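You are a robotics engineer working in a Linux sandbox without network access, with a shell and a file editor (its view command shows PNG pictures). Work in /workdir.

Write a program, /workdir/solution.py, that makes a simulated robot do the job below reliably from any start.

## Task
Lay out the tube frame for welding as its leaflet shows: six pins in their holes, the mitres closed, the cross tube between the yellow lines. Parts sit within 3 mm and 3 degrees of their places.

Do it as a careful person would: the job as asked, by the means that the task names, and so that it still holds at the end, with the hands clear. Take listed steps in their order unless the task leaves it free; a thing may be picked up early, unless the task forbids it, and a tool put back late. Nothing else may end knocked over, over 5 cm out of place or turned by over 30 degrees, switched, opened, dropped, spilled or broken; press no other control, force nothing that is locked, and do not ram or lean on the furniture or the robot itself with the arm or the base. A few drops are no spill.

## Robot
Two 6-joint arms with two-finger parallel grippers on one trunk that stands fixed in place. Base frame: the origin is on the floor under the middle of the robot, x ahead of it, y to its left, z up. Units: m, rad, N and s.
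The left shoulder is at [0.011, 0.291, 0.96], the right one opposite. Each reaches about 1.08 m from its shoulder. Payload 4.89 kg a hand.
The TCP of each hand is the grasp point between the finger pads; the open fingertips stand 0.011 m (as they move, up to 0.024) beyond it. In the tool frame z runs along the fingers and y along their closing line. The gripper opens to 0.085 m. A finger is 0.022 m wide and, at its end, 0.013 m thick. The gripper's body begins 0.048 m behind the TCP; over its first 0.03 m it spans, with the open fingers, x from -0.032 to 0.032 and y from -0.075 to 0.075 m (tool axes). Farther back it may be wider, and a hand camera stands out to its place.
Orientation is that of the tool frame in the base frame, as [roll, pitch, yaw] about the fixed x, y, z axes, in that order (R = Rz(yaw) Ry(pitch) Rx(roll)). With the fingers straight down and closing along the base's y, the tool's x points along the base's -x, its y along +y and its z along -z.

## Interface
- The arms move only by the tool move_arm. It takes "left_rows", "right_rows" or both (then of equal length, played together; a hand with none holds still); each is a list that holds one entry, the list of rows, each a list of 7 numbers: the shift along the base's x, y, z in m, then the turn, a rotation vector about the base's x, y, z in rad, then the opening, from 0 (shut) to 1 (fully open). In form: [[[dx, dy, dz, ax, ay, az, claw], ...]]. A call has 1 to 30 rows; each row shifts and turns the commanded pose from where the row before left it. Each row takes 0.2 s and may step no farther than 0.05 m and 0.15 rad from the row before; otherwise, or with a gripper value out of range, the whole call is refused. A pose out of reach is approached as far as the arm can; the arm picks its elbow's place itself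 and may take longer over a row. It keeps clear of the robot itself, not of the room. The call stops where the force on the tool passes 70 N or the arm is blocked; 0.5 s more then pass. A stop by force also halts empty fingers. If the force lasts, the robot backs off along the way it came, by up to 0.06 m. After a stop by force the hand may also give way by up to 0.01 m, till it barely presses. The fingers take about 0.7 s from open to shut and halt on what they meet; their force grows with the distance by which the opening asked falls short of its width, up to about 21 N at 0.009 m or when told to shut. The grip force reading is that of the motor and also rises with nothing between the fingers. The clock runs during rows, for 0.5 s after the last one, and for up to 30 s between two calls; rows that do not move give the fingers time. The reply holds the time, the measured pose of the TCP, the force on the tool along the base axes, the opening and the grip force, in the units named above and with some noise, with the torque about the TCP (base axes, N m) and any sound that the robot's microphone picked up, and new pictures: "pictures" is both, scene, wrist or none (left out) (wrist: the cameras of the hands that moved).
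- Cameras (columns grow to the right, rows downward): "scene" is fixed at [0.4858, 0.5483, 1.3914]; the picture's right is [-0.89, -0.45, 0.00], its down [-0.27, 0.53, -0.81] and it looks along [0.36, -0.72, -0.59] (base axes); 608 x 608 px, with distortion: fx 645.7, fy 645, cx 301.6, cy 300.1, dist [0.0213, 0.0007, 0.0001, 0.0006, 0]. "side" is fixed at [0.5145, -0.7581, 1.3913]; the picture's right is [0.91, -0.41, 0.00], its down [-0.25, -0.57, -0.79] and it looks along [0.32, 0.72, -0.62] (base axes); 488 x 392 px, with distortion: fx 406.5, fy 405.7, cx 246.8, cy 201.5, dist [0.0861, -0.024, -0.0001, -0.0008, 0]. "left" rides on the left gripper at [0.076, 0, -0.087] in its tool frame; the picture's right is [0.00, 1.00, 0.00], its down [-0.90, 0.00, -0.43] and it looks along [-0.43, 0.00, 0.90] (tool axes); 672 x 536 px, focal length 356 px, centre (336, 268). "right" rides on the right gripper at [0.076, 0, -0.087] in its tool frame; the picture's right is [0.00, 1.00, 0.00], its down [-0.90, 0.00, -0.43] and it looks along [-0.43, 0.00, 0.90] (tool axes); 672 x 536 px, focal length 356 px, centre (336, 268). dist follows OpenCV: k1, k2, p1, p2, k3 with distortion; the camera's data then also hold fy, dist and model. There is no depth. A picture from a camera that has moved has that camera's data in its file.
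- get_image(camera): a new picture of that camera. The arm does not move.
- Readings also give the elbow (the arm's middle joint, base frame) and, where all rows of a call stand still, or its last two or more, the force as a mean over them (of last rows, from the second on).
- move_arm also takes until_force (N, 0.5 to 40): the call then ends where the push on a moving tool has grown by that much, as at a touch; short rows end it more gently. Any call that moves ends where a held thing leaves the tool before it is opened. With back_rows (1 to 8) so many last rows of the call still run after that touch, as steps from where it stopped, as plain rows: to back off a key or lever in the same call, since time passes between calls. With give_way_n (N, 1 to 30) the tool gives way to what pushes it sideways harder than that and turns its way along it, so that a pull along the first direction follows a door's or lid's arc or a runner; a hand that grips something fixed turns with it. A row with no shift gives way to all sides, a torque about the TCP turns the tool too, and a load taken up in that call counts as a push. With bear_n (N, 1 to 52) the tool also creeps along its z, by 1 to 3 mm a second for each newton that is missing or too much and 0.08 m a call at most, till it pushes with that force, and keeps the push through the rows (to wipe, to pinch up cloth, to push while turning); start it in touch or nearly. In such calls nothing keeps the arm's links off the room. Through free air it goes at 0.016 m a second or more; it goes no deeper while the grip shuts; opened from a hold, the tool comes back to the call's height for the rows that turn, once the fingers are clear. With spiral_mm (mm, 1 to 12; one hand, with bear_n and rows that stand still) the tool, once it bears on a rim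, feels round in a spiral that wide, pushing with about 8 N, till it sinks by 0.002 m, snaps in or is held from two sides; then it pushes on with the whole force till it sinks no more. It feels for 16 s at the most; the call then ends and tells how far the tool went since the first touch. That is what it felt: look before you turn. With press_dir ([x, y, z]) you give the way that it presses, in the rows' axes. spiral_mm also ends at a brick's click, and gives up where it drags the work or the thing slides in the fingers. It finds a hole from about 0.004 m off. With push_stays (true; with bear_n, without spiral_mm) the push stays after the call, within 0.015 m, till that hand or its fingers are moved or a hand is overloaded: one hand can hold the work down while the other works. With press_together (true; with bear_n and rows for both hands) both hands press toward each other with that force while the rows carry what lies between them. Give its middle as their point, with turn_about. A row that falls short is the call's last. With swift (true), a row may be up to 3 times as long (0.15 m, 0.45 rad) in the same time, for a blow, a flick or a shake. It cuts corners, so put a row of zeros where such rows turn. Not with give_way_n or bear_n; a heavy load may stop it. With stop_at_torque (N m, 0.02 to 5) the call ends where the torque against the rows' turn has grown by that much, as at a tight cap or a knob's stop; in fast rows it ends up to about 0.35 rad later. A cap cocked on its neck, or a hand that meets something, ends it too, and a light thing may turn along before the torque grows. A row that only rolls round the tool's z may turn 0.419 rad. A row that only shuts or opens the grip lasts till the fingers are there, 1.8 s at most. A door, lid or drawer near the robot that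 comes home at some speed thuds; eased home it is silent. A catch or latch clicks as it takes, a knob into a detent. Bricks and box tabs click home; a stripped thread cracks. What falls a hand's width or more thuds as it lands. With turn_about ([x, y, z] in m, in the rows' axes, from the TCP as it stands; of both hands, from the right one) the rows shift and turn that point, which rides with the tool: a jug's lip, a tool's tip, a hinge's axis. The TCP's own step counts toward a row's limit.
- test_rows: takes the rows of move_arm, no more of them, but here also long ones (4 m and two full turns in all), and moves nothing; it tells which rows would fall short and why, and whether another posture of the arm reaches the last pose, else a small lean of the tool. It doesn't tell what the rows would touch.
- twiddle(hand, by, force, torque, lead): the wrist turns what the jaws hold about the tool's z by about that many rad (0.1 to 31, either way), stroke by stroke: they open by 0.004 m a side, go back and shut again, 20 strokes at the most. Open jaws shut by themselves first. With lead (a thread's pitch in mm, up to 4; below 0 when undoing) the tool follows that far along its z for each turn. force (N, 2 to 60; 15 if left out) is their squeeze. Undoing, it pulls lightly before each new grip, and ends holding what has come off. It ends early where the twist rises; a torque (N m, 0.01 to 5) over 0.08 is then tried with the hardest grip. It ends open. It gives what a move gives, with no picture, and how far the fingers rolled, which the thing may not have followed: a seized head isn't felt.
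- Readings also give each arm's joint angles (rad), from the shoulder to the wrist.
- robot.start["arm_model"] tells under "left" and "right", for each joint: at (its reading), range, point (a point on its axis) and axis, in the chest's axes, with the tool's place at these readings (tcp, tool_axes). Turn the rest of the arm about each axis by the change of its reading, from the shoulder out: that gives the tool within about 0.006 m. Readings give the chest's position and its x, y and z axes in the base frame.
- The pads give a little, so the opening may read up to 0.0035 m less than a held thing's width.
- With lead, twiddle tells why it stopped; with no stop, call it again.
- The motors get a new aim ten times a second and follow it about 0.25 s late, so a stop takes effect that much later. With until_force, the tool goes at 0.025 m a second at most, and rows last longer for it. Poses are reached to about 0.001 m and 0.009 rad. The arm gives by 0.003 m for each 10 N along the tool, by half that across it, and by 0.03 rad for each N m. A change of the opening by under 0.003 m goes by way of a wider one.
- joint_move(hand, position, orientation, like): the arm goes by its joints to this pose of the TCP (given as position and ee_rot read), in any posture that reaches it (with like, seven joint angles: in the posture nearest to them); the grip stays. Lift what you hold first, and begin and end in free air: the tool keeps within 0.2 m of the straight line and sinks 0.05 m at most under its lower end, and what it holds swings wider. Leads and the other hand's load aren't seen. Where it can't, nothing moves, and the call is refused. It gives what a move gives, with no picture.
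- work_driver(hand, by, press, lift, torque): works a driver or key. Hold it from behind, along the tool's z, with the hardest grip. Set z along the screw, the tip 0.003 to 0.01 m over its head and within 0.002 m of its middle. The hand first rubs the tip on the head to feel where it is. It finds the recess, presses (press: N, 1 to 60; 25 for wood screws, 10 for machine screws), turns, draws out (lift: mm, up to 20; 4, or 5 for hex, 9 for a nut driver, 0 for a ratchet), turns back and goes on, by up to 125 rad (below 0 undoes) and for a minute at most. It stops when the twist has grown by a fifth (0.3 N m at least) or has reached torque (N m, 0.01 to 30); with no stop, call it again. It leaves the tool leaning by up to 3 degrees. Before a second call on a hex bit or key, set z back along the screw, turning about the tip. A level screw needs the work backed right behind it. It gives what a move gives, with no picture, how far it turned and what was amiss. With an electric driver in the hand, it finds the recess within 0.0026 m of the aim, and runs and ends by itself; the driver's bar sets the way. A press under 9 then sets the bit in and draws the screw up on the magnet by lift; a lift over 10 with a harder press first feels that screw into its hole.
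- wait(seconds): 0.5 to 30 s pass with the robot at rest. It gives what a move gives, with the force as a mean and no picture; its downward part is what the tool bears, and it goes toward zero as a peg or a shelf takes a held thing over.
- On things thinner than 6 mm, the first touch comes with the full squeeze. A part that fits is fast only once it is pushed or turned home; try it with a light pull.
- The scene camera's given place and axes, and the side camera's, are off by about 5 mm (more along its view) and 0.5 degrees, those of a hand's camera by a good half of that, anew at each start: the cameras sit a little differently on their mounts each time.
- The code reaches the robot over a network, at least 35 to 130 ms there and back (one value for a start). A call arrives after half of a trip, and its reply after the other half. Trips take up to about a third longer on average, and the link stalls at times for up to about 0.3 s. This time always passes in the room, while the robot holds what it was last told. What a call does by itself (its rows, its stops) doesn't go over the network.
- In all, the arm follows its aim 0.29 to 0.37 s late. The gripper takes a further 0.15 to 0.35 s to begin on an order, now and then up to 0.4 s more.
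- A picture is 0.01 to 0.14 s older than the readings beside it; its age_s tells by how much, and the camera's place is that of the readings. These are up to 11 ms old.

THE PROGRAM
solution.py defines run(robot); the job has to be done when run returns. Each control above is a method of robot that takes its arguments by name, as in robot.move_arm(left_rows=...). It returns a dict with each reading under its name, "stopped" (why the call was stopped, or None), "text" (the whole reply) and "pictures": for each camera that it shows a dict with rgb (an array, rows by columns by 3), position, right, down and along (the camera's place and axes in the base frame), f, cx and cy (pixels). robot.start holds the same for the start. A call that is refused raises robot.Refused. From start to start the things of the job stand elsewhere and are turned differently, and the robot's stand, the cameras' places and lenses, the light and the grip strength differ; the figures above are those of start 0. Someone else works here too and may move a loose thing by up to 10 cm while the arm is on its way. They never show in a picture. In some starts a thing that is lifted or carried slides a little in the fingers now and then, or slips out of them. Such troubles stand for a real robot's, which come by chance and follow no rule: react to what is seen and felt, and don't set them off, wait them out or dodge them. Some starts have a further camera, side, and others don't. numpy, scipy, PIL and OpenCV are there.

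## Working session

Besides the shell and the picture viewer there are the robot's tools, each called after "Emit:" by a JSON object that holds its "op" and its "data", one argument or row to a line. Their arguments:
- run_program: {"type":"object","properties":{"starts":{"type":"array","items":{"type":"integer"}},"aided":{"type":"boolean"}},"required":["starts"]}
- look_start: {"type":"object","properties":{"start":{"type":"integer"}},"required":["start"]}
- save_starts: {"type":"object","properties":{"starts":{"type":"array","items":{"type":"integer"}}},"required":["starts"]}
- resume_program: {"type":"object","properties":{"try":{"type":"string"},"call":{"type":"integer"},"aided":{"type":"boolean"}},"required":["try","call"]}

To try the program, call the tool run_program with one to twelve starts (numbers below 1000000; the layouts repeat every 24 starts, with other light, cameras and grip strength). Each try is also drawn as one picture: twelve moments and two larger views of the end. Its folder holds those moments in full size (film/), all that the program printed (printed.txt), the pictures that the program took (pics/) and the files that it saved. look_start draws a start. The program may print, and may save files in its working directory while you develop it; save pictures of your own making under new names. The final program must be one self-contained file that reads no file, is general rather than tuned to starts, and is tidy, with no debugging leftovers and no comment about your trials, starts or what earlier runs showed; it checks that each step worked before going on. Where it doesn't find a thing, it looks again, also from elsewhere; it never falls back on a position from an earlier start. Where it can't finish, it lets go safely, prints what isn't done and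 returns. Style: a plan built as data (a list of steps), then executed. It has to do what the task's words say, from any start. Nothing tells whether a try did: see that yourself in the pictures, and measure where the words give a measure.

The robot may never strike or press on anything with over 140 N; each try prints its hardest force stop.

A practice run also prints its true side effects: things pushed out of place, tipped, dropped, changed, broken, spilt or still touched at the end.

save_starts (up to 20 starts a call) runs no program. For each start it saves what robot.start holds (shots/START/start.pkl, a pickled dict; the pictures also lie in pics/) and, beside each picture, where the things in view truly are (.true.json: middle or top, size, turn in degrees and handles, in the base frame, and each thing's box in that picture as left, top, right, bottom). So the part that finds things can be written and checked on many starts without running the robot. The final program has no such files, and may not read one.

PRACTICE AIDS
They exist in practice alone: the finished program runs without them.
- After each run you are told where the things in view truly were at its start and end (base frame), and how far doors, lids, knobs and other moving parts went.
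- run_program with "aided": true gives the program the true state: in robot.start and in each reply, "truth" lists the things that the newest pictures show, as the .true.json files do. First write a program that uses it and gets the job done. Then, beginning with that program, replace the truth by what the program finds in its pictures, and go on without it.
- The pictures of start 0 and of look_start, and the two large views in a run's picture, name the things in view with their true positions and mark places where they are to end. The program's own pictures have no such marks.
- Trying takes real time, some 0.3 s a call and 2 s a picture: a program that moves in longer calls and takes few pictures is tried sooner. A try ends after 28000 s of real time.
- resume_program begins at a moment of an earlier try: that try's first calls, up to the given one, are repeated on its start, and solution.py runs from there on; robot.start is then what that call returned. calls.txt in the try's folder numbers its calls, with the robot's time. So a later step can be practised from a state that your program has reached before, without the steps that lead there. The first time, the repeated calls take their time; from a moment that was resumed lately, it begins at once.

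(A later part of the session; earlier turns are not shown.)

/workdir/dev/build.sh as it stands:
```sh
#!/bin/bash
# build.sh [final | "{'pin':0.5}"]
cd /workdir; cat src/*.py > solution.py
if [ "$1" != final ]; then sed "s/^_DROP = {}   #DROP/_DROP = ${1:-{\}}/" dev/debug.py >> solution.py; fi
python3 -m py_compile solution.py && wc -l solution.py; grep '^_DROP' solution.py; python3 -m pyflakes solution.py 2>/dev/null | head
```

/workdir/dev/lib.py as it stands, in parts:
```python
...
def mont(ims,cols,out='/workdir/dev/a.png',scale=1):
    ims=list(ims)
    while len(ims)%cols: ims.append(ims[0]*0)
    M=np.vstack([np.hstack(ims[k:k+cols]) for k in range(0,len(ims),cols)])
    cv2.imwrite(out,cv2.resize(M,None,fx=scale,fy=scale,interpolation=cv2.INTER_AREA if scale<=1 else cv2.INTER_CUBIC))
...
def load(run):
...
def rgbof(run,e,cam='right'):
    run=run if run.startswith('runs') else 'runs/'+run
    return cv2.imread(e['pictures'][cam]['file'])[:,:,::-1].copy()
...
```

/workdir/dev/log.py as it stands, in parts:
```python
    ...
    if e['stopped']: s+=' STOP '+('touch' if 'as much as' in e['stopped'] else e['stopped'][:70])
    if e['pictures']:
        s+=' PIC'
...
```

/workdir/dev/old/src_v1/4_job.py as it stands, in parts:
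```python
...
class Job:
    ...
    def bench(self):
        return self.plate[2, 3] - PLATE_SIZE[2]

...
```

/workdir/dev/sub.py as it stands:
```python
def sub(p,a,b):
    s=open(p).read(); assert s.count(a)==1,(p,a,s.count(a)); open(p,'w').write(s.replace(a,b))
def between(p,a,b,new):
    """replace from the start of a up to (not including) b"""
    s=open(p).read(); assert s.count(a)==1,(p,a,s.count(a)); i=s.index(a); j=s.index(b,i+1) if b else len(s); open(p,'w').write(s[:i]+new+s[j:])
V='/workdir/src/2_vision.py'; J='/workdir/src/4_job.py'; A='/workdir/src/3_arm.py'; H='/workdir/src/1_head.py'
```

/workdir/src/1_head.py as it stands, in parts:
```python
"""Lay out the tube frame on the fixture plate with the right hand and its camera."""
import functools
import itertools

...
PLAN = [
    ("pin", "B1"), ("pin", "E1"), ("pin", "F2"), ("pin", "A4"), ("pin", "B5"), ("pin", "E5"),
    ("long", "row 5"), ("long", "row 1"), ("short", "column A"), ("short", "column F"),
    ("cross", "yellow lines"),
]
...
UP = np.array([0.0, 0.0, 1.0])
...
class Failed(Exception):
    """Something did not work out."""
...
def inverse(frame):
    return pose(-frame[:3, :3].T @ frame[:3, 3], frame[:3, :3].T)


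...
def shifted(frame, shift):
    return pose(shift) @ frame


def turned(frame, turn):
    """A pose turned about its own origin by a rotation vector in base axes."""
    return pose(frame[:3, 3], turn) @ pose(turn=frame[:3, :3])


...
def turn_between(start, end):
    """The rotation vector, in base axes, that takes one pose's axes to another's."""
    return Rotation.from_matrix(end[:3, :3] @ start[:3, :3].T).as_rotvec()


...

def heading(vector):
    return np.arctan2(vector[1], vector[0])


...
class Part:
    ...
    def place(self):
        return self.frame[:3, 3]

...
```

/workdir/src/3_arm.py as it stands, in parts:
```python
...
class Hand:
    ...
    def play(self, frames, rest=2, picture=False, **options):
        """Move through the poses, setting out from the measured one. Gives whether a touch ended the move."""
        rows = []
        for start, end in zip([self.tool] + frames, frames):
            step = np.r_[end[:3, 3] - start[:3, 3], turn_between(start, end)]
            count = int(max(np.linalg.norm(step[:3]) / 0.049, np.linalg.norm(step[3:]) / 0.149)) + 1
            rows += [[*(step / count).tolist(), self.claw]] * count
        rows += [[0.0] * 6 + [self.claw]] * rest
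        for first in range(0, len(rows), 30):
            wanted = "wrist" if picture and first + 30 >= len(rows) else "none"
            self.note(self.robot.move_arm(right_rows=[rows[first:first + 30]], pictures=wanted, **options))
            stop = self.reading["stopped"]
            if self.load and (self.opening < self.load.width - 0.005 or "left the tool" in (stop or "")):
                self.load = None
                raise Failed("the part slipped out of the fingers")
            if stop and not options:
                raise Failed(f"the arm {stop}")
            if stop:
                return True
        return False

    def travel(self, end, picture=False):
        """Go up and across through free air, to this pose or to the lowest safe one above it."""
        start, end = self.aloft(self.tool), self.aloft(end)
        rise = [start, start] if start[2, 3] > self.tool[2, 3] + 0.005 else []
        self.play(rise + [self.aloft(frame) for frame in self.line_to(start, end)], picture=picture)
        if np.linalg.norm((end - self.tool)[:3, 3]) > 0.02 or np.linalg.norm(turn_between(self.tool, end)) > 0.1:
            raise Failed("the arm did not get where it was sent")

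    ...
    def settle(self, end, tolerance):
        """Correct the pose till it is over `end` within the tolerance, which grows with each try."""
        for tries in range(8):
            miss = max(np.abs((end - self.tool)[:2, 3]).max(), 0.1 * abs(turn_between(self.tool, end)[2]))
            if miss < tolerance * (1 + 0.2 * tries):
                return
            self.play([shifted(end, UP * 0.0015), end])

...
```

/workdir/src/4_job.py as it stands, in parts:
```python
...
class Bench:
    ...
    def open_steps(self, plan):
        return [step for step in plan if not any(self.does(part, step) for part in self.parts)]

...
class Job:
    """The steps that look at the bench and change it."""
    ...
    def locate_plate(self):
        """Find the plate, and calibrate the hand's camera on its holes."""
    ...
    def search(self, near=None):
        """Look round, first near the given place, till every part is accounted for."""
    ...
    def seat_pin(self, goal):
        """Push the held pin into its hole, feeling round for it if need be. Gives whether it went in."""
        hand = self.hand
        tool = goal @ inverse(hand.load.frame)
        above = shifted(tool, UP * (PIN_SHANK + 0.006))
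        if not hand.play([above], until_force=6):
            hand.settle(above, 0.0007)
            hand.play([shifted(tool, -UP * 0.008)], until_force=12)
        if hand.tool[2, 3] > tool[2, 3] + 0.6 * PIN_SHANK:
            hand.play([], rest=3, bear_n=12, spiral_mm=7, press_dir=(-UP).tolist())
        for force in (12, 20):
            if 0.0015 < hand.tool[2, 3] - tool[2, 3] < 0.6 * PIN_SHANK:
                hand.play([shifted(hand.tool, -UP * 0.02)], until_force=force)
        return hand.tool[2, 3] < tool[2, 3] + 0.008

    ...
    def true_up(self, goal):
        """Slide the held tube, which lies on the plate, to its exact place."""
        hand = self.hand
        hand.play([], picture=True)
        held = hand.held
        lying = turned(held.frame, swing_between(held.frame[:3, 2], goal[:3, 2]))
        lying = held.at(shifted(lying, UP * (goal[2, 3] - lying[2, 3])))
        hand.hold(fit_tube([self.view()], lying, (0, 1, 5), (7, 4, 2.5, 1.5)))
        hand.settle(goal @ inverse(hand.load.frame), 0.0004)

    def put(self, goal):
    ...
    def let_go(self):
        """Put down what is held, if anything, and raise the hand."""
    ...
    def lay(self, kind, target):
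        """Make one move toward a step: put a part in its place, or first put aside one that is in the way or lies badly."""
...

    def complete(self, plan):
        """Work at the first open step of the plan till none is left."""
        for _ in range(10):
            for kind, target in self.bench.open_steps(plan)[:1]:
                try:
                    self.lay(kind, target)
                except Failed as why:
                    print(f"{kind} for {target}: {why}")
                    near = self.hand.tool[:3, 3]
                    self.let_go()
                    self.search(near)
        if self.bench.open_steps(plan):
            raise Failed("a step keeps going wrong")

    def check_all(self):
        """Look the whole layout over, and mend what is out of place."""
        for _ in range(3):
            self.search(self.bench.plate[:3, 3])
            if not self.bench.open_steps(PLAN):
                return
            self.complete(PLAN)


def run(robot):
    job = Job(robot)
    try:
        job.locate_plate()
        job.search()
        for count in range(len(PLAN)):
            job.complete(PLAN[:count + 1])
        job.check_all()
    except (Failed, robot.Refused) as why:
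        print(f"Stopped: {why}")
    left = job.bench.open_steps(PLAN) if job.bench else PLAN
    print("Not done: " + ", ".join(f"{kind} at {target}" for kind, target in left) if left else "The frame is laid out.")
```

Emit:
{"op": "run_program", "data": {
  "starts": [3,5,7],
  "aided": true
}}

```text
start 3: the program ran to its end; ended at 611 s after 277 calls; force stops 0; side effects: none; picture: runs/013_start3/film.png
truly, at the start (base frame, m): locating pin middle [0.953, -0.119, 0.77], turned -89.0 degrees; locating pin middle [0.954, -0.173, 0.77], turned -89.0 degrees; locating pin middle [0.955, -0.227, 0.77], turned -89.0 degrees; locating pin middle [0.957, -0.281, 0.77], turned -89.0 degrees; locating pin middle [0.958, -0.335, 0.77], turned -89.0 degrees; locating pin middle [0.959, -0.389, 0.77], turned -89.0 degrees; long mitred tube middle [0.729, -0.123, 0.75], turned -176.0 degrees; short mitred tube middle [0.763, -0.203, 0.75], turned -178.0 degrees; short mitred tube middle [0.745, -0.333, 0.75], turned 2.0 degrees; long mitred tube middle [0.778, -0.379, 0.75], turned -4.0 degrees; cross tube middle [0.813, -0.27, 0.75], turned 169.0 degrees; new roll middle [0.766, 0.405, 0.758], turned -90.0 degrees
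truly, at the end (base frame, m): locating pin middle [0.686, 0.16, 0.786], turned -69.0 degrees; locating pin middle [0.686, 0.01, 0.786], turned -69.0 degrees; locating pin middle [0.736, -0.04, 0.786], turned -69.0 degrees; locating pin middle [0.836, 0.21, 0.786], turned -59.0 degrees; locating pin middle [0.886, 0.16, 0.786], turned -19.0 degrees; locating pin middle [0.886, 0.01, 0.786], turned -59.0 degrees; long mitred tube middle [0.863, 0.084, 0.792], turned 90.0 degrees; short mitred tube middle [0.786, 0.185, 0.792], turned 180.0 degrees; short mitred tube middle [0.786, -0.015, 0.792], turned 0.0 degrees; long mitred tube middle [0.709, 0.084, 0.792], turned -90.0 degrees; cross tube middle [0.785, 0.085, 0.792], turned 0.0 degrees; new roll middle [0.766, 0.405, 0.758], turned -90.0 degrees; black pin block middle [0.956, -0.254, 0.753], turned -89.0 degrees; roll board middle [0.801, 0.405, 0.75], turned -90.0 degrees; new roll middle [0.846, 0.405, 0.758], turned -90.0 degrees
The frame is laid out.

start 5: the program ran to its end; ended at 464 s after 203 calls; force stops 0; side effects: none; picture: runs/013_start5/film.png
truly, at the start (base frame, m): locating pin middle [0.958, -0.104, 0.77], turned -92.0 degrees; locating pin middle [0.955, -0.158, 0.77], turned -92.0 degrees; locating pin middle [0.953, -0.212, 0.77], turned -92.0 degrees; locating pin middle [0.951, -0.266, 0.77], turned -92.0 degrees; locating pin middle [0.949, -0.32, 0.77], turned -92.0 degrees; locating pin middle [0.946, -0.374, 0.77], turned -92.0 degrees; long mitred tube middle [0.751, -0.151, 0.75], turned -173.0 degrees; short mitred tube middle [0.78, -0.215, 0.75], turned 179.0 degrees; short mitred tube middle [0.799, -0.316, 0.75], turned 4.0 degrees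; long mitred tube middle [0.72, -0.399, 0.75], turned 8.0 degrees; cross tube middle [0.752, -0.272, 0.75], turned -1.0 degrees
truly, at the end (base frame, m): locating pin middle [0.686, 0.16, 0.786], turned -73.0 degrees; locating pin middle [0.686, 0.01, 0.786], turned -70.0 degrees; locating pin middle [0.736, -0.04, 0.786], turned -79.0 degrees; locating pin middle [0.836, 0.21, 0.786], turned -61.0 degrees; locating pin middle [0.886, 0.16, 0.786], turned -73.0 degrees; locating pin middle [0.886, 0.01, 0.786], turned -73.0 degrees; long mitred tube middle [0.862, 0.085, 0.792], turned 90.0 degrees; short mitred tube middle [0.781, -0.215, 0.75], turned 173.0 degrees; short mitred tube middle [0.799, -0.316, 0.75], turned 4.0 degrees; long mitred tube middle [0.709, 0.084, 0.792], turned -90.0 degrees; cross tube middle [0.752, -0.272, 0.75], turned -1.0 degrees; black pin block middle [0.953, -0.239, 0.753], turned -93.0 degrees; leaflet middle [1.122, -0.104, 0.873], turned -98.0 degrees
short for column A: the part slipped out of the fingers
Stopped: the arm stopped in row 1 (right hand): the held thing left the tool; the commanded pose is now the measured one
Not done: short at column A, short at column F, cross at yellow lines

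start 7: the program ran to its end; ended at 601 s after 278 calls; force stops 0; side effects: none; picture: runs/013_start7/film.png
truly, at the start (base frame, m): locating pin middle [0.94, -0.175, 0.77], turned -92.0 degrees; locating pin middle [0.938, -0.229, 0.77], turned -92.0 degrees; locating pin middle [0.936, -0.283, 0.77], turned -92.0 degrees; locating pin middle [0.934, -0.337, 0.77], turned -92.0 degrees; locating pin middle [0.931, -0.391, 0.77], turned -92.0 degrees; locating pin middle [0.929, -0.445, 0.77], turned -92.0 degrees; long mitred tube middle [0.748, -0.169, 0.75], turned 168.0 degrees; short mitred tube middle [0.775, -0.242, 0.75], turned 178.0 degrees; short mitred tube middle [0.724, -0.363, 0.75], turned 3.0 degrees; long mitred tube middle [0.773, -0.433, 0.75], turned -6.0 degrees; cross tube middle [0.76, -0.299, 0.75], turned -13.0 degrees
truly, at the end (base frame, m): locating pin middle [0.686, 0.11, 0.786], turned -72.0 degrees; locating pin middle [0.686, -0.04, 0.786], turned -72.0 degrees; locating pin middle [0.736, -0.09, 0.786], turned -82.0 degrees; locating pin middle [0.836, 0.16, 0.786], turned -33.0 degrees; locating pin middle [0.886, 0.11, 0.786], turned -23.0 degrees; locating pin middle [0.886, -0.04, 0.786], turned -73.0 degrees; long mitred tube middle [0.863, 0.035, 0.792], turned 90.0 degrees; short mitred tube middle [0.786, 0.135, 0.792], turned -180.0 degrees; short mitred tube middle [0.786, -0.065, 0.792], turned 0.0 degrees; long mitred tube middle [0.709, 0.035, 0.792], turned -90.0 degrees; cross tube middle [0.787, 0.035, 0.792], turned 0.0 degrees; black pin block middle [0.934, -0.31, 0.753], turned -92.0 degrees; leaflet middle [1.13, 0.007, 0.873], turned -92.0 degrees; new roll middle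 [0.766, 0.355, 0.758], turned -90.0 degrees; roll board middle [0.801, 0.355, 0.75], turned -90.0 degrees; new roll middle [0.846, 0.355, 0.758], turned -90.0 degrees
long for row 1: the part is no longer where it was
The frame is laid out.
```

```bash
cd /workdir; python3 dev/log.py 013_start5 190 210 | cut -c1-220; python3 dev/log.py 013_start3 180 277 | cut -c1-160 | grep -v "pick/\|lay/pick\|refit"
```

```text
190 432s true_up/settle [709.8 80.2 811.8] y270 l18 F[-0.3 -0.0 -2.0] o20.1
191 434s true_up/settle [709.0 81.2 811.8] y270 l18 F[0.1 0.0 -1.4] o20.1
192 436s release/set_jaws [709.0 81.2 811.8] y270 l18 F[-0.1 0.2 -0.0] o32.6
193 437s put/release [709.3 81.7 849.0] y270 l18 F[-0.2 0.1 0.2] o32.6
194 439s release/travel [710.4 80.8 876.5] y270 l18 F[0.1 -0.3 -0.0] o32.6 PIC
194   # refit  -> long[708.9 84.5 792.2]h-90.4/t0.0(0.91) 
194   # lay long row 1 -> None 
195 447s pick/travel [757.0 -139.5 873.9] y110 l1 F[0.6 0.6 0.9] o32.6
196 450s pick/travel [773.2 -214.1 873.8] y175 l18 F[-0.1 -0.4 0.2] o32.6 PIC
196   # refit  -> short[780.3 -214.7 750.2]h179.5/t0.0(0.87) 
197 454s lay/pick [775.8 -213.2 805.9] y176 l18 F[-0.0 0.2 -0.3] o32.6 PIC
197   # refit  -> short[780.7 -215.0 750.2]h179.5/t0.0(0.79) 
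198 456s lay/pick [774.8 -216.3 776.2] y175 l18 F[0.1 -0.1 -0.1] o32.6
199 457s pick/steer [775.8 -215.4 768.3] y175 l17 F[0.3 0.2 -0.2] o32.6
200 460s pick/set_jaws [775.8 -215.4 768.5] y175 l17 F[0.0 0.3 0.2] o20.3 PIC <short [4 -1 -18] y175 t0>
201 461s pick/steer [774.8 -214.7 780.1] y175 l17 F[0.1 0.1 -1.4] o20.3
202 463s pick/steer [775.2 -214.9 793.3] y175 l17 F[-0.1 0.2 -0.4] o0.2
202   # pick  -> Failed('the part slipped out of the fingers') 
202   # lay short column A -> Failed('the part slipped out of the fingers') 
203 464s complete/let_go [775.5 -215.3 792.7] y175 l17 F[0.0 0.0 -0.7] o0.2 STOP stopped in row 1 (right hand): the held thing left the tool; the comma
187   # pick  -> short[-0.1 0.3 19.8]h-179.9/t161.8(0.86) 
188 445s carry/travel [781.0 186.8 877.1] y180 l18 F[0.1 0.5 -1.5] o20.2 PIC <short [6 0 -19] y180 t0>
188   # check_hold  -> short[-0.1 0.2 19.9]h-180.0/t161.8(0.72) 
189 447s put/travel [779.5 184.9 874.7] y180 l18 F[0.1 0.0 -1.8] o20.2
190 449s put/seat_tube [773.8 189.6 851.4] y175 l18 F[0.1 -0.1 -1.6] o20.2
191 451s seat_tube/settle [773.6 190.3 849.7] y175 l18 F[-0.1 0.1 -1.6] o20.2
192 452s put/seat_tube [773.7 190.4 847.2] y175 l18 F[-0.1 -0.2 -1.6] o20.2
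193 454s put/seat_tube [774.3 191.0 844.7] y175 l18 F[0.1 0.0 -1.4] o20.2
194 455s put/seat_tube [775.0 190.8 841.8] y175 l18 F[-0.1 0.2 -1.5] o20.2
195 457s put/seat_tube [774.0 190.7 838.0] y175 l19 F[-0.0 0.1 -1.8] o20.2
196 458s put/seat_tube [773.4 190.4 836.0] y175 l18 F[-0.0 -0.1 -1.6] o20.2
197 460s put/seat_tube [774.4 190.3 833.4] y175 l18 F[0.1 0.1 -1.9] o20.2
198 462s put/seat_tube [774.5 190.2 830.0] y175 l19 F[0.3 -0.1 -1.6] o20.2
199 463s put/seat_tube [773.9 191.3 826.8] y175 l18 F[0.1 -0.1 -1.7] o20.2
200 465s put/seat_tube [773.6 190.3 823.5] y175 l19 F[0.1 0.3 -1.7] o20.2
201 466s put/seat_tube [775.0 191.0 820.6] y175 l18 F[-0.1 -0.1 -2.1] o20.2
202 468s put/seat_tube [773.3 190.8 818.2] y175 l19 F[-0.1 0.1 -1.7] o20.2
203 469s put/seat_tube [774.3 189.4 814.5] y175 l18 F[0.0 0.1 -1.9] o20.2
204 471s put/seat_tube [773.7 190.5 812.1] y175 l18 F[-0.1 -0.1 -1.5] o20.2
205 472s put/seat_tube [773.8 190.8 810.8] y175 l19 F[-0.2 0.7 1.4] o20.2 STOP touch
206 473s put/true_up [773.9 190.8 810.8] y175 l19 F[0.1 -0.3 0.1] o20.2 PIC <short [6 -1 -19] y175 t0>
207 475s true_up/settle [778.6 184.5 811.0] y180 l19 F[0.8 1.2 -0.7] o20.2
208 476s true_up/settle [780.1 185.1 810.7] y180 l19 F[-0.2 0.1 -0.9] o20.2
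209 479s release/set_jaws [780.0 185.1 810.6] y180 l19 F[-0.1 -0.2 -0.1] o32.4
210 480s put/release [781.1 184.4 844.7] y180 l19 F[-0.0 0.1 0.2] o32.4
211 482s release/travel [781.1 184.3 876.4] y180 l19 F[-0.2 0.0 -0.1] o32.4 PIC
211   # lay short column A -> None 
219   # pick  -> short[0.2 -0.0 18.0]h179.9/t175.2(0.88) 
220 508s carry/travel [788.3 -13.5 876.2] y0 l5 F[-0.3 0.3 -1.6] o19.9 PIC <short [-1 -1 -18] y0 t0>
220   # check_hold  -> short[0.7 0.1 18.0]h179.8/t175.2(0.76) 
221 510s put/travel [789.2 -15.1 876.2] y360 l5 F[-0.2 -0.1 -1.5] o19.9
222 512s put/seat_tube [795.0 -18.5 850.6] y355 l5 F[-0.3 0.1 -1.7] o19.9
223 514s seat_tube/settle [794.3 -21.0 848.8] y355 l5 F[-0.3 -0.3 -1.5] o19.9
224 516s seat_tube/settle [794.1 -19.0 849.4] y355 l5 F[-0.2 0.1 -1.7] o19.9
225 517s put/seat_tube [793.0 -18.9 846.6] y355 l5 F[-0.1 0.2 -1.9] o19.9
226 519s put/seat_tube [794.5 -20.2 844.6] y355 l5 F[0.0 0.1 -1.4] o19.9
227 520s put/seat_tube [794.0 -20.9 841.3] y355 l5 F[0.2 -0.1 -2.0] o19.9
228 522s put/seat_tube [794.7 -19.1 837.6] y355 l5 F[0.1 0.0 -1.8] o19.9
229 523s put/seat_tube [793.3 -20.3 834.4] y355 l5 F[0.1 -0.1 -1.8] o19.9
230 525s put/seat_tube [794.8 -19.0 831.1] y355 l5 F[0.0 0.2 -1.8] o19.9
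231 526s put/seat_tube [794.5 -19.9 829.8] y355 l5 F[0.2 -0.2 -1.6] o19.9
232 528s put/seat_tube [794.2 -20.0 824.9] y355 l5 F[-0.2 0.0 -1.8] o19.9
233 530s put/seat_tube [793.3 -20.4 823.7] y355 l5 F[0.0 0.2 -1.6] o19.9
234 531s put/seat_tube [794.5 -20.8 819.8] y355 l5 F[-0.0 0.0 -1.7] o19.9
235 533s put/seat_tube [795.0 -19.2 816.2] y355 l5 F[0.1 0.2 -1.9] o19.9
236 534s put/seat_tube [794.6 -20.1 814.1] y355 l5 F[0.3 0.2 -1.5] o19.9
237 536s put/seat_tube [792.7 -19.5 810.1] y355 l5 F[0.0 -0.2 -1.6] o19.9
238 537s put/seat_tube [792.9 -19.4 809.8] y355 l5 F[-0.9 0.3 -0.4] o19.9 STOP touch
239 538s put/true_up [792.9 -19.4 809.8] y355 l5 F[-0.3 -0.0 0.2] o19.9 PIC <short [-1 0 -18] y-5 t0>
240 540s true_up/settle [787.6 -15.5 810.4] y0 l5 F[-0.2 -0.1 -1.5] o19.9
241 542s release/set_jaws [787.6 -15.5 810.4] y0 l5 F[-0.1 -0.0 -0.5] o32.5
242 543s put/release [786.8 -15.5 844.4] y0 l5 F[-0.2 -0.1 0.2] o32.5
243 545s release/travel [785.9 -13.2 876.6] y0 l5 F[-0.3 -0.1 0.3] o32.5 PIC
243   # lay short column F -> None 
251   # pick  -> cross[-0.3 0.0 17.2]h-0.1/t174.6(0.86) 
252 570s carry/travel [785.0 73.6 874.4] y173 l5 F[-0.3 0.4 -0.2] o19.8
253 571s carry/travel [782.9 87.2 874.4] y180 l5 F[0.1 -0.1 -1.6] o19.8 PIC <cross [1 -0 -17] y0 t0>
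253   # check_hold  -> cross[-0.4 -0.0 17.2]h-0.1/t174.6(0.85) 
254 573s put/travel [784.6 85.6 875.9] y180 l5 F[0.4 -0.1 -1.5] o19.8
255 575s put/seat_tube [784.6 85.8 847.8] y180 l6 F[-0.2 0.0 -1.1] o19.8
256 577s seat_tube/settle [783.7 85.0 849.9] y180 l5 F[0.0 0.2 -1.6] o19.8
257 578s put/seat_tube [784.4 84.1 846.6] y180 l6 F[0.1 -0.2 -1.4] o19.8
258 580s put/seat_tube [784.9 84.8 843.0] y180 l5 F[0.2 -0.1 -1.3] o19.8
259 582s put/seat_tube [784.8 85.0 840.2] y180 l5 F[0.3 -0.3 -1.5] o19.8
260 583s put/seat_tube [783.9 85.3 837.0] y180 l5 F[-0.1 0.3 -1.2] o19.8
261 585s put/seat_tube [784.9 84.8 834.3] y180 l5 F[-0.1 -0.1 -1.4] o19.8
262 586s put/seat_tube [783.2 85.3 831.3] y180 l5 F[-0.2 0.1 -1.5] o19.8
263 588s put/seat_tube [784.3 85.0 828.3] y180 l6 F[-0.0 0.2 -1.7] o19.8
264 589s put/seat_tube [784.2 85.3 825.8] y180 l5 F[0.1 0.0 -1.9] o19.8
265 591s put/seat_tube [784.2 84.0 823.0] y180 l5 F[0.1 -0.2 -1.5] o19.8
266 592s put/seat_tube [784.6 85.0 818.2] y180 l5 F[0.0 -0.2 -1.4] o19.8
267 594s put/seat_tube [784.6 85.2 815.7] y180 l5 F[0.1 0.0 -1.5] o19.8
268 596s put/seat_tube [783.8 85.3 813.2] y180 l5 F[-0.2 0.1 -1.2] o19.8
269 597s put/seat_tube [783.6 85.3 810.2] y180 l6 F[0.2 0.1 -1.6] o19.8
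270 598s put/seat_tube [784.5 85.5 809.1] y180 l6 F[-0.1 0.4 1.4] o19.8 STOP touch
271 600s put/true_up [784.4 85.4 809.1] y180 l6 F[0.1 -0.1 0.1] o19.8 PIC <cross [1 -0 -17] y0 t0>
272 602s release/set_jaws [784.3 85.4 809.2] y180 l6 F[-0.1 -0.0 -0.2] o32.5
273 603s put/release [784.3 82.9 844.3] y180 l6 F[-0.2 0.1 0.1] o32.5
274 605s release/travel [782.8 82.9 873.7] y180 l6 F[-0.3 0.2 0.3] o32.5 PIC
274   # lay cross yellow lines -> None 
275 607s look/travel [714.0 150.0 959.7] y163 l22 F[0.1 -0.4 0.5] o85.1 PIC
276 609s look/travel [646.5 100.4 946.3] y160 l38 F[-0.5 -0.5 0.1] o85.1 PIC
277 611s look/travel [726.3 34.9 971.2] y155 l8 F[-0.0 0.3 -0.1] o85.1 PIC
277   # update 0s n=11 gone:  new: 
```

```bash
cd /workdir/dev; python3 - <<'E'
from sub import *
between(A,'''            stop = self.reading["stopped"]''','''    def travel(''','''            stop = self.reading["stopped"] or ""
            if self.load and (self.opening < self.load.width - 0.005 or "left the tool" in stop):
                self.load = None
                raise Failed("the part slipped out of the fingers")
            if "left the tool" in stop:
                return self.play(frames, rest, picture, **options)
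            if stop and not options:
                raise Failed(f"the arm {stop}")
            if stop:
                return True
        return False

''')
sub(H,'''def heading(vector):''','''def partway(start, end, share):
    """The pose this share of the way from one to another."""
    return turned(shifted(start, (end - start)[:3, 3] * share), turn_between(start, end) * share)


def heading(vector):''')
sub(J,'''        hand.settle(goal @ inverse(hand.load.frame), 0.0004)
''','''        tool = goal @ inverse(hand.load.frame)
        if np.linalg.norm((tool - hand.tool)[:2, 3]) > 0.005:
            hand.play([shifted(partway(hand.tool, tool, 0.7), UP * 0.001)])
        hand.settle(tool, 0.0004)
''')
between(J,'    def complete(self, plan):',None,'''    def complete(self, plan):
        """Work at the first open step of the plan till none is left. After a mishap, look round first."""
        mishap = None
        for _ in range(12):
            try:
                if mishap is not None:
                    self.let_go()
                    self.search(mishap)
                steps, mishap = self.bench.open_steps(plan), None
                if not steps:
                    return
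                self.lay(*steps[0])
            except Failed as why:
                print(f"Looking again, because {why}.")
                mishap = self.hand.tool[:3, 3]
        raise Failed("a step keeps going wrong")

    def check_all(self):
        """Look the whole layout over, and mend what is out of place."""
        for _ in range(3):
            self.search(self.bench.plate[:3, 3])
            if not self.bench.open_steps(PLAN):
                return
            self.complete(PLAN)


def run(robot):
    job = Job(robot)
    try:
        job.locate_plate()
        job.search()
        for count in range(len(PLAN)):
            job.complete(PLAN[:count + 1])
        job.check_all()
    except (Failed, robot.Refused) as why:
        print(f"Giving up, because {why}.")
        with contextlib.suppress(Failed, robot.Refused):
            job.let_go()
    left = job.bench.open_steps(PLAN) if job.bench else PLAN
    print("Not done: " + ", ".join(f"{kind} at {target}" for kind, target in left) if left else "The frame is laid out.")
''')
sub(H,'import functools\n','import contextlib\nimport functools\n')
E
cd ..; dev/build.sh "{'pin':0.35,'long':0.5,'short':0.5,'cross':0.5}"
```

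```text
1413 solution.py
_DROP = {'pin':0.35,'long':0.5,'short':0.5,'cross':0.5}
```

Emit:
{"op": "run_program", "data": {
  "starts": [5,8,9,10],
  "aided": true
}}

```text
start 5: the program ran to its end; ended at 617 s after 241 calls; force stops 0; side effects: none; picture: runs/014_start5/film.png
truly, at the start (base frame, m): locating pin middle [0.958, -0.104, 0.77], turned -92.0 degrees; locating pin middle [0.955, -0.158, 0.77], turned -92.0 degrees; locating pin middle [0.953, -0.212, 0.77], turned -92.0 degrees; locating pin middle [0.951, -0.266, 0.77], turned -92.0 degrees; locating pin middle [0.949, -0.32, 0.77], turned -92.0 degrees; locating pin middle [0.946, -0.374, 0.77], turned -92.0 degrees; long mitred tube middle [0.751, -0.151, 0.75], turned -173.0 degrees; short mitred tube middle [0.78, -0.215, 0.75], turned 179.0 degrees; short mitred tube middle [0.799, -0.316, 0.75], turned 4.0 degrees; long mitred tube middle [0.72, -0.399, 0.75], turned 8.0 degrees; cross tube middle [0.752, -0.272, 0.75], turned -1.0 degrees
truly, at the end (base frame, m): locating pin middle [0.686, 0.16, 0.786], turned -72.0 degrees; locating pin middle [0.686, 0.01, 0.786], turned -72.0 degrees; locating pin middle [0.736, -0.04, 0.786], turned -81.0 degrees; locating pin middle [0.836, 0.21, 0.786], turned -63.0 degrees; locating pin middle [0.886, 0.16, 0.786], turned -48.0 degrees; locating pin middle [0.886, 0.01, 0.786], turned -72.0 degrees; long mitred tube middle [0.756, -0.135, 0.75], turned -180.0 degrees; short mitred tube middle [0.781, -0.216, 0.75], turned -179.0 degrees; short mitred tube middle [0.799, -0.316, 0.75], turned 4.0 degrees; long mitred tube middle [0.72, -0.399, 0.75], turned 8.0 degrees; cross tube middle [0.752, -0.272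, 0.75], turned -1.0 degrees
Looking again, because the part slipped out of the fingers.
Looking again, because the part slipped out of the fingers.
Looking again, because no grip reaches the part.
Looking again, because no grip reaches the part.
Looking again, because no grip reaches the part.
Looking again, because no grip reaches the part.
Looking again, because no grip reaches the part.
Looking again, because the arm did not get where it was sent.
Looking again, because the arm stopped in row 6 (right hand): the arm was blocked (forearm on something outside); the commanded pose is now the measured one.
Looking again, because the arm stopped in row 2 (right hand): the arm was blocked (forearm on something outside); the commanded pose is now the measured one.
Looking again, because the arm stopped in row 2 (right hand): the arm was blocked (forearm on something outside); the commanded pose is now the measured one.
Giving up, because a step keeps going wrong.
Not done: pin at B1, long at row 5, long at row 1, short at column A, short at column F, cross at yellow lines

start 8: the program ran to its end; ended at 921 s after 389 calls; force stops 0; side effects: none; picture: runs/014_start8/film.png
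truly, at the start (base frame, m): locating pin middle [0.97, -0.141, 0.77], turned -98.0 degrees; locating pin middle [0.962, -0.194, 0.77], turned -98.0 degrees; locating pin middle [0.954, -0.248, 0.77], turned -98.0 degrees; locating pin middle [0.947, -0.301, 0.77], turned -98.0 degrees; locating pin middle [0.939, -0.355, 0.77], turned -98.0 degrees; locating pin middle [0.932, -0.408, 0.77], turned -98.0 degrees; long mitred tube middle [0.77, -0.167, 0.75], turned -178.0 degrees; short mitred tube middle [0.774, -0.12, 0.75], turned 175.0 degrees; short mitred tube middle [0.786, -0.346, 0.75], turned 168.0 degrees; long mitred tube middle [0.72, -0.427, 0.75], turned 6.0 degrees; cross tube middle [0.786, -0.238, 0.75], turned 20.0 degrees; new roll middle [0.766, 0.405, 0.758], turned -90.0 degrees; black pin block middle [0.951, -0.274, 0.753], turned -98.0 degrees
truly, at the end (base frame, m): locating pin middle [0.686, 0.16, 0.786], turned -56.0 degrees; locating pin middle [0.686, 0.01, 0.786], turned -79.0 degrees; locating pin middle [0.736, -0.04, 0.786], turned -30.0 degrees; locating pin middle [0.836, 0.21, 0.786], turned -68.0 degrees; locating pin middle [0.886, 0.16, 0.786], turned -100.0 degrees; locating pin middle [0.886, 0.01, 0.786], turned 168.0 degrees; long mitred tube middle [0.863, 0.086, 0.792], turned -90.0 degrees; short mitred tube middle [0.786, 0.186, 0.792], turned 180.0 degrees; short mitred tube middle [0.787, -0.015, 0.792], turned 0.0 degrees; long mitred tube middle [0.709, 0.086, 0.792], turned -90.0 degrees; cross tube middle [0.785, 0.085, 0.792], turned 180.0 degrees; new roll middle [0.766, 0.405, 0.758], turned -90.0 degrees; roll board middle [0.801, 0.405, 0.75], turned -90.0 degrees; new roll middle [0.846, 0.405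, 0.758], turned -90.0 degrees; black pin block middle [0.95, -0.275, 0.753], turned -98.0 degrees
Looking again, because the part slipped out of the fingers.
Looking again, because the part slipped out of the fingers.
Looking again, because the part slipped out of the fingers.
Looking again, because the part slipped out of the fingers.
Looking again, because the part slipped out of the fingers.
Looking again, because the part is no longer where it was.
Looking again, because the part slipped out of the fingers.
Looking again, because the part slipped out of the fingers.
The frame is laid out.

start 9: the program ran to its end; ended at 279 s after 116 calls; force stops 0; side effects: none; picture: runs/014_start9/film.png
truly, at the start (base frame, m): locating pin middle [0.96, -0.117, 0.77], turned -102.0 degrees; locating pin middle [0.949, -0.17, 0.77], turned -102.0 degrees; locating pin middle [0.938, -0.223, 0.77], turned -102.0 degrees; locating pin middle [0.927, -0.275, 0.77], turned -102.0 degrees; locating pin middle [0.917, -0.328, 0.77], turned -102.0 degrees; locating pin middle [0.906, -0.381, 0.77], turned -102.0 degrees; long mitred tube middle [0.72, -0.101, 0.75], turned -178.0 degrees; short mitred tube middle [0.711, -0.194, 0.75], turned 160.0 degrees; short mitred tube middle [0.774, -0.325, 0.75], turned -12.0 degrees; long mitred tube middle [0.735, -0.399, 0.75], turned -10.0 degrees; cross tube middle [0.768, -0.26, 0.75], turned -2.0 degrees
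truly, at the end (base frame, m): locating pin middle [0.686, 0.16, 0.786], turned -82.0 degrees; locating pin middle [0.686, 0.01, 0.786], turned -82.0 degrees; locating pin middle [0.736, -0.04, 0.786], turned -81.0 degrees; locating pin middle [0.919, -0.109, 0.753], turned -15.0 degrees; locating pin middle [0.917, -0.328, 0.77], turned -102.0 degrees; locating pin middle [0.906, -0.381, 0.77], turned -102.0 degrees; long mitred tube middle [0.72, -0.101, 0.75], turned -178.0 degrees; short mitred tube middle [0.711, -0.194, 0.75], turned 160.0 degrees; short mitred tube middle [0.774, -0.325, 0.75], turned -12.0 degrees; long mitred tube middle [0.735, -0.399, 0.75], turned -10.0 degrees; cross tube middle [0.768, -0.26, 0.75], turned -2.0 degrees
Looking again, because the part slipped out of the fingers.
Looking again, because no grip reaches the part.
Looking again, because no grip reaches the part.
Looking again, because no grip reaches the part.
Looking again, because no grip reaches the part.
Looking again, because no grip reaches the part.
Looking again, because no grip reaches the part.
Looking again, because no grip reaches the part.
Looking again, because the arm did not get where it was sent.
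Looking again, because the arm stopped in row 6 (right hand): the arm was blocked (forearm on something outside); the commanded pose is now the measured one.
Looking again, because the arm stopped in row 2 (right hand): the arm was blocked (forearm on something outside); the commanded pose is now the measured one.
Looking again, because the arm stopped in row 2 (right hand): the arm was blocked; the commanded pose is now the measured one.
Giving up, because a step keeps going wrong.
Not done: pin at A4, pin at B5, pin at E5, long at row 5, long at row 1, short at column A, short at column F, cross at yellow lines

start 10: the program crashed; ended at 280 s after 94 calls; force stops 0; side effects: none; picture: runs/014_start10/film.png
truly, at the start (base frame, m): locating pin middle [0.939, -0.156, 0.77], turned -87.0 degrees; locating pin middle [0.941, -0.21, 0.77], turned -87.0 degrees; locating pin middle [0.944, -0.264, 0.77], turned -87.0 degrees; locating pin middle [0.946, -0.318, 0.77], turned -87.0 degrees; locating pin middle [0.949, -0.372, 0.77], turned -87.0 degrees; locating pin middle [0.951, -0.426, 0.77], turned -87.0 degrees; long mitred tube middle [0.74, -0.171, 0.75], turned -178.0 degrees; short mitred tube middle [0.753, -0.223, 0.75], turned -179.0 degrees; short mitred tube middle [0.732, -0.336, 0.75], turned -1.0 degrees; long mitred tube middle [0.767, -0.4, 0.75], turned 10.0 degrees; cross tube middle [0.794, -0.289, 0.75], turned 9.0 degrees; new roll middle [0.766, 0.405, 0.758], turned -90.0 degrees
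truly, at the end (base frame, m): locating pin middle [0.686, 0.16, 0.786], turned -58.0 degrees; locating pin middle [0.838, -0.23, 0.753], turned -30.0 degrees; locating pin middle [0.944, -0.264, 0.77], turned -87.0 degrees; locating pin middle [0.946, -0.318, 0.77], turned -87.0 degrees; locating pin middle [0.949, -0.372, 0.77], turned -87.0 degrees; locating pin middle [0.951, -0.426, 0.77], turned -87.0 degrees; long mitred tube middle [0.74, -0.171, 0.75], turned -178.0 degrees; short mitred tube middle [0.75, -0.222, 0.75], turned -178.0 degrees; short mitred tube middle [0.732, -0.336, 0.75], turned -1.0 degrees; long mitred tube middle [0.767, -0.4, 0.75], turned 10.0 degrees; cross tube middle [0.794, -0.289, 0.75], turned 9.0 degrees
t was sent.
solution.py:733: RuntimeWarning: invalid value encountered in arcsin
  turn = heading(wrist) - np.arcsin(self.wrist_offset / np.hypot(*wrist[:2]))
  r = _umath_linalg.det(a, signature=signature)
Traceback (most recent call last):
  File "solution.py", line 1410, in run
    try: _run(_Spy(robot))
         ~~~~^^^^^^^^^^^^^
  File "solution.py", line 1347, in run
    job.complete(PLAN[:count + 1])
    ~~~~~~~~~~~~^^^^^^^^^^^^^^^^^^
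  File "solution.py", line 1322, in complete
    self.search(mishap)
    ~~~~~~~~~~~^^^^^^^^
  File "solution.py", line 1095, in search
    bench.update([self.look(aim, height * standpoint + spot - aim) for standpoint in STANDPOINTS], spot)
                  ~~~~~~~~~^^^^^^^^^^^^^^^^^^^^^^^^^^^^^^^^^^^^^^^
  File "solution.py", line 1064, in look
    self.hand.travel(frame, picture=True)
    ~~~~~~~~~~~~~~~~^^^^^^^^^^^^^^^^^^^^^
  File "solution.py", line 796, in travel
    self.play(rise + [self.aloft(frame) for frame in self.line_to(start, end)], picture=picture)
    ~~~~~~~~~^^^^^^^^^^^^^^^^^^^^^^^^^^^^^^^^^^^^^^^^^^^^^^^^^^^^^^^^^^^^^^^^^^^^^^^^^^^^^^^^^^^
  File "solution.py", line 773, in play
    step = np.r_[end[:3, 3] - start[:3, 3], turn_between(start, end)]
                                            ~~~~~~~~~~~~^^^^^^^^^^^^
  File "solution.py", line 109, in turn_between
    return Rotation.from_matrix(end[:3, :3] @ start[:3, :3].T).as_rotvec()
           ~~~~~~~~~~~~~~~~~~~~^^^^^^^^^^^^^^^^^^^^^^^^^^^^^^^
  File "scipy/spatial/transform/_rotation.pyx", line 1159, in scipy.spatial.transform._rotation.Rotation.from_matrix
numpy.linalg.LinAlgError: SVD did not converge
```

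```bash
cd /workdir; for s in 5 9 10; do python3 dev/log.py 014_start$s notes | cut -c1-300 | grep -v "None $" | sed -n 2,9p; done; python3 dev/log.py 014_start8 notes | cut -c1-250
```

```text
13   # update 15s n=11 gone:  new: pin1.00 pin1.00 pin1.00 pin1.00 pin1.00 pin1.00 cross0.86 long0.86 short0.85 short0.82 long0.81
88 217s carry/travel [936.4 -223.9 876.8] y174 l35 F[0.0 0.5 0.0] o35.1 STOP DEV the held thing left the tool PIC
88   # lay pin B5 -> Failed('the part slipped out of the fingers') 
93   # update 3s n=11 gone:  new: pin[948.1 -302.9 817.5]h60.9/t3.3(0.88)
136 325s carry/travel [810.2 -35.8 881.5] y317 l17 F[0.2 0.5 0.1] o28.4 STOP DEV the held thing left the tool PIC
136   # lay long row 5 -> Failed('the part slipped out of the fingers') 
142   # update 3s n=11 gone:  new: long[754.5 -164.6 750.1]h-157.8/t90.0(0.80)
161   # update 22s n=9 gone: pin[685.9 159.6 812.1]h0.0/t0.0(1.00) pin[686.1 9.3 812.1]h0.0/t0.0(1.00) new: long[682.3 85.0 822.1]h-90.4/t0.0(0.81)
12   # update 13s n=11 gone:  new: pin1.00 pin1.00 pin1.00 pin1.00 pin1.00 pin1.00 short0.85 cross0.85 long0.83 long0.83 short0.81
70 183s carry/travel [867.2 40.2 878.3] y190 l34 F[-0.2 0.6 0.0] o34.9 STOP DEV the held thing left the tool PIC
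70   # lay pin A4 -> Failed('the part slipped out of the fingers') 
75   # update 5s n=11 gone:  new: pin[912.3 -134.7 753.1]h-104.8/t90.0(0.91)
75   # lay pin A4 -> Failed('no grip reaches the part') 
80   # update 0s n=11 gone:  new: 
80   # lay pin A4 -> Failed('no grip reaches the part') 
85   # update 0s n=11 gone:  new: 
13   # update 14s n=11 gone:  new: pin1.00 pin1.00 pin1.00 pin1.00 pin1.00 pin1.00 long0.85 short0.85 cross0.85 short0.80 long0.78
40 112s carry/travel [890.1 -165.6 877.7] y173 l35 F[0.2 -0.4 -0.3] o0.0 STOP stopped in row 8 (right hand): the held thing left the tool; the comma PIC
40   # lay pin E1 -> Failed('the part slipped out of the fingers') 
45   # update 9s n=11 gone: short[753.2 -223.2 749.9]h-179.2/t0.0(0.80) new: short[750.9 -222.0 749.9]h-178.1/t0.0(0.84) pin[851.4 -207.9 752.9]h60.0/t90.0(0.93)
45   # lay pin E1 -> Failed('no grip reaches the part') 
50   # update 1s n=11 gone:  new: 
50   # lay pin E1 -> Failed('no grip reaches the part') 
55   # update 1s n=11 gone:  new: 
10   # locate_plate  -> None [786.0 84.8 781.9]h0.03
13   # update 13s n=11 gone:  new: pin1.00 pin1.00 pin1.00 pin1.00 pin1.00 pin1.00 long0.87 cross0.87 short0.85 short0.83 long0.82
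22 82s carry/travel [752.7 88.7 878.5] y192 l34 F[-0.6 0.5 0.0] o34.6 STOP DEV the held thing left the tool PIC
22   # lay pin B1 -> Failed('the part slipped out of the fingers') 
27   # update 3s n=11 gone:  new: pin[798.0 41.6 834.1]h145.3/t2.2(0.84)
44   # lay pin B1 -> None 
60   # lay pin E1 -> None 
68 187s carry/travel [854.4 -152.3 898.7] y179 l34 F[-0.5 0.3 -0.1] o35.0 STOP DEV the held thing left the tool PIC
68   # lay pin F2 -> Failed('the part slipped out of the fingers') 
73   # update 4s n=11 gone:  new: pin[909.3 -160.2 793.1]h-21.5/t0.8(0.95)
88   # lay pin F2 -> None 
104   # lay pin A4 -> None 
113 291s carry/travel [905.3 -36.8 877.6] y179 l34 F[0.1 0.4 -0.1] o35.0 STOP DEV the held thing left the tool PIC
113   # lay pin B5 -> Failed('the part slipped out of the fingers') 
118   # update 5s n=11 gone:  new: pin[983.4 -75.0 752.9]h-142.5/t90.0(0.94)
135   # lay pin B5 -> None 
144 369s carry/travel [918.8 -309.2 877.7] y217 l35 F[0.0 0.3 -0.1] o34.9 STOP DEV the held thing left the tool PIC
144   # lay pin E5 -> Failed('the part slipped out of the fingers') 
150   # update 2s n=10 gone:  new: 
153   # update 3s n=11 gone:  new: pin[1055.5 -352.8 752.9]h-170.0/t90.0(0.94)
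169   # lay pin E5 -> None 
178 464s carry/travel [845.6 29.7 876.1] y287 l20 F[0.2 0.1 -0.0] o28.5 STOP DEV the held thing left the tool PIC
178   # lay long row 5 -> Failed('the part slipped out of the fingers') 
184   # update 7s n=11 gone:  new: long[847.3 9.7 791.9]h-52.3/t0.0(0.83)
186   # lay long row 5 -> Failed('the part is no longer where it was') 
191   # update 8s n=11 gone:  new: long[794.3 29.1 791.9]h-51.5/t0.0(0.85)
224   # lay long row 5 -> None 
233 596s carry/travel [711.2 79.7 875.8] y270 l18 F[-0.1 0.6 -0.1] o28.4 STOP DEV the held thing left the tool PIC
233   # lay long row 1 -> Failed('the part slipped out of the fingers') 
239   # update 6s n=11 gone:  new: long[729.9 84.3 791.9]h-79.8/t0.0(0.85)
269   # lay long row 1 -> None 
301   # lay short column A -> None 
338   # lay short column F -> None 
345 828s pick/steer [786.8 -238.3 793.2] y20 l5 F[0.3 0.0 -0.6] o0.0 STOP stopped in row 3 (right hand): the held thing left the tool; the comma
345   # lay cross yellow lines -> Failed('the part slipped out of the fingers') 
350   # update 2s n=11 gone:  new: cross[784.8 -238.6 749.9]h20.4/t0.0(0.86)
386   # lay cross yellow lines -> None 
389   # update 0s n=11 gone:  new: 
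```

```bash
cd /workdir/dev; python3 log.py 014_start5 notes | cut -c1-300 | sed -n 12,22p; python3 - <<'E'
from lib import *
ims=[]
for run,n in (('014_start5',92),('014_start5',160),('014_start9',73),('014_start10',43),('014_start8',387),('014_start8',151)):
    st,L=load(run); e=[e for e in L if e.get('n',0)>=n and 'right' in e.get('pictures',{})][0]
    im=rgbof(run,e)[:,:,::-1].copy(); cv2.putText(im,f'{run} {e["n"]}',(5,20),0,0.7,(0,0,255),2); ims.append(im)
mont(ims,3,scale=0.8)
E
```

```text
136 325s carry/travel [810.2 -35.8 881.5] y317 l17 F[0.2 0.5 0.1] o28.4 STOP DEV the held thing left the tool PIC
136   # lay long row 5 -> Failed('the part slipped out of the fingers') 
142   # update 3s n=11 gone:  new: long[754.5 -164.6 750.1]h-157.8/t90.0(0.80)
161   # update 22s n=9 gone: pin[685.9 159.6 812.1]h0.0/t0.0(1.00) pin[686.1 9.3 812.1]h0.0/t0.0(1.00) new: long[682.3 85.0 822.1]h-90.4/t0.0(0.81)
164   # update 3s n=9 gone:  new: 
167   # update 3s n=9 gone:  new: 
170   # update 14s n=10 gone:  new: pin[1076.5 498.9 757.4]h24.3/t124.4(0.59)
173   # update 3s n=10 gone:  new: 
176   # update 2s n=10 gone:  new: 
179   # update 7s n=10 gone:  new: 
182   # update 1s n=10 gone:  new: 
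```

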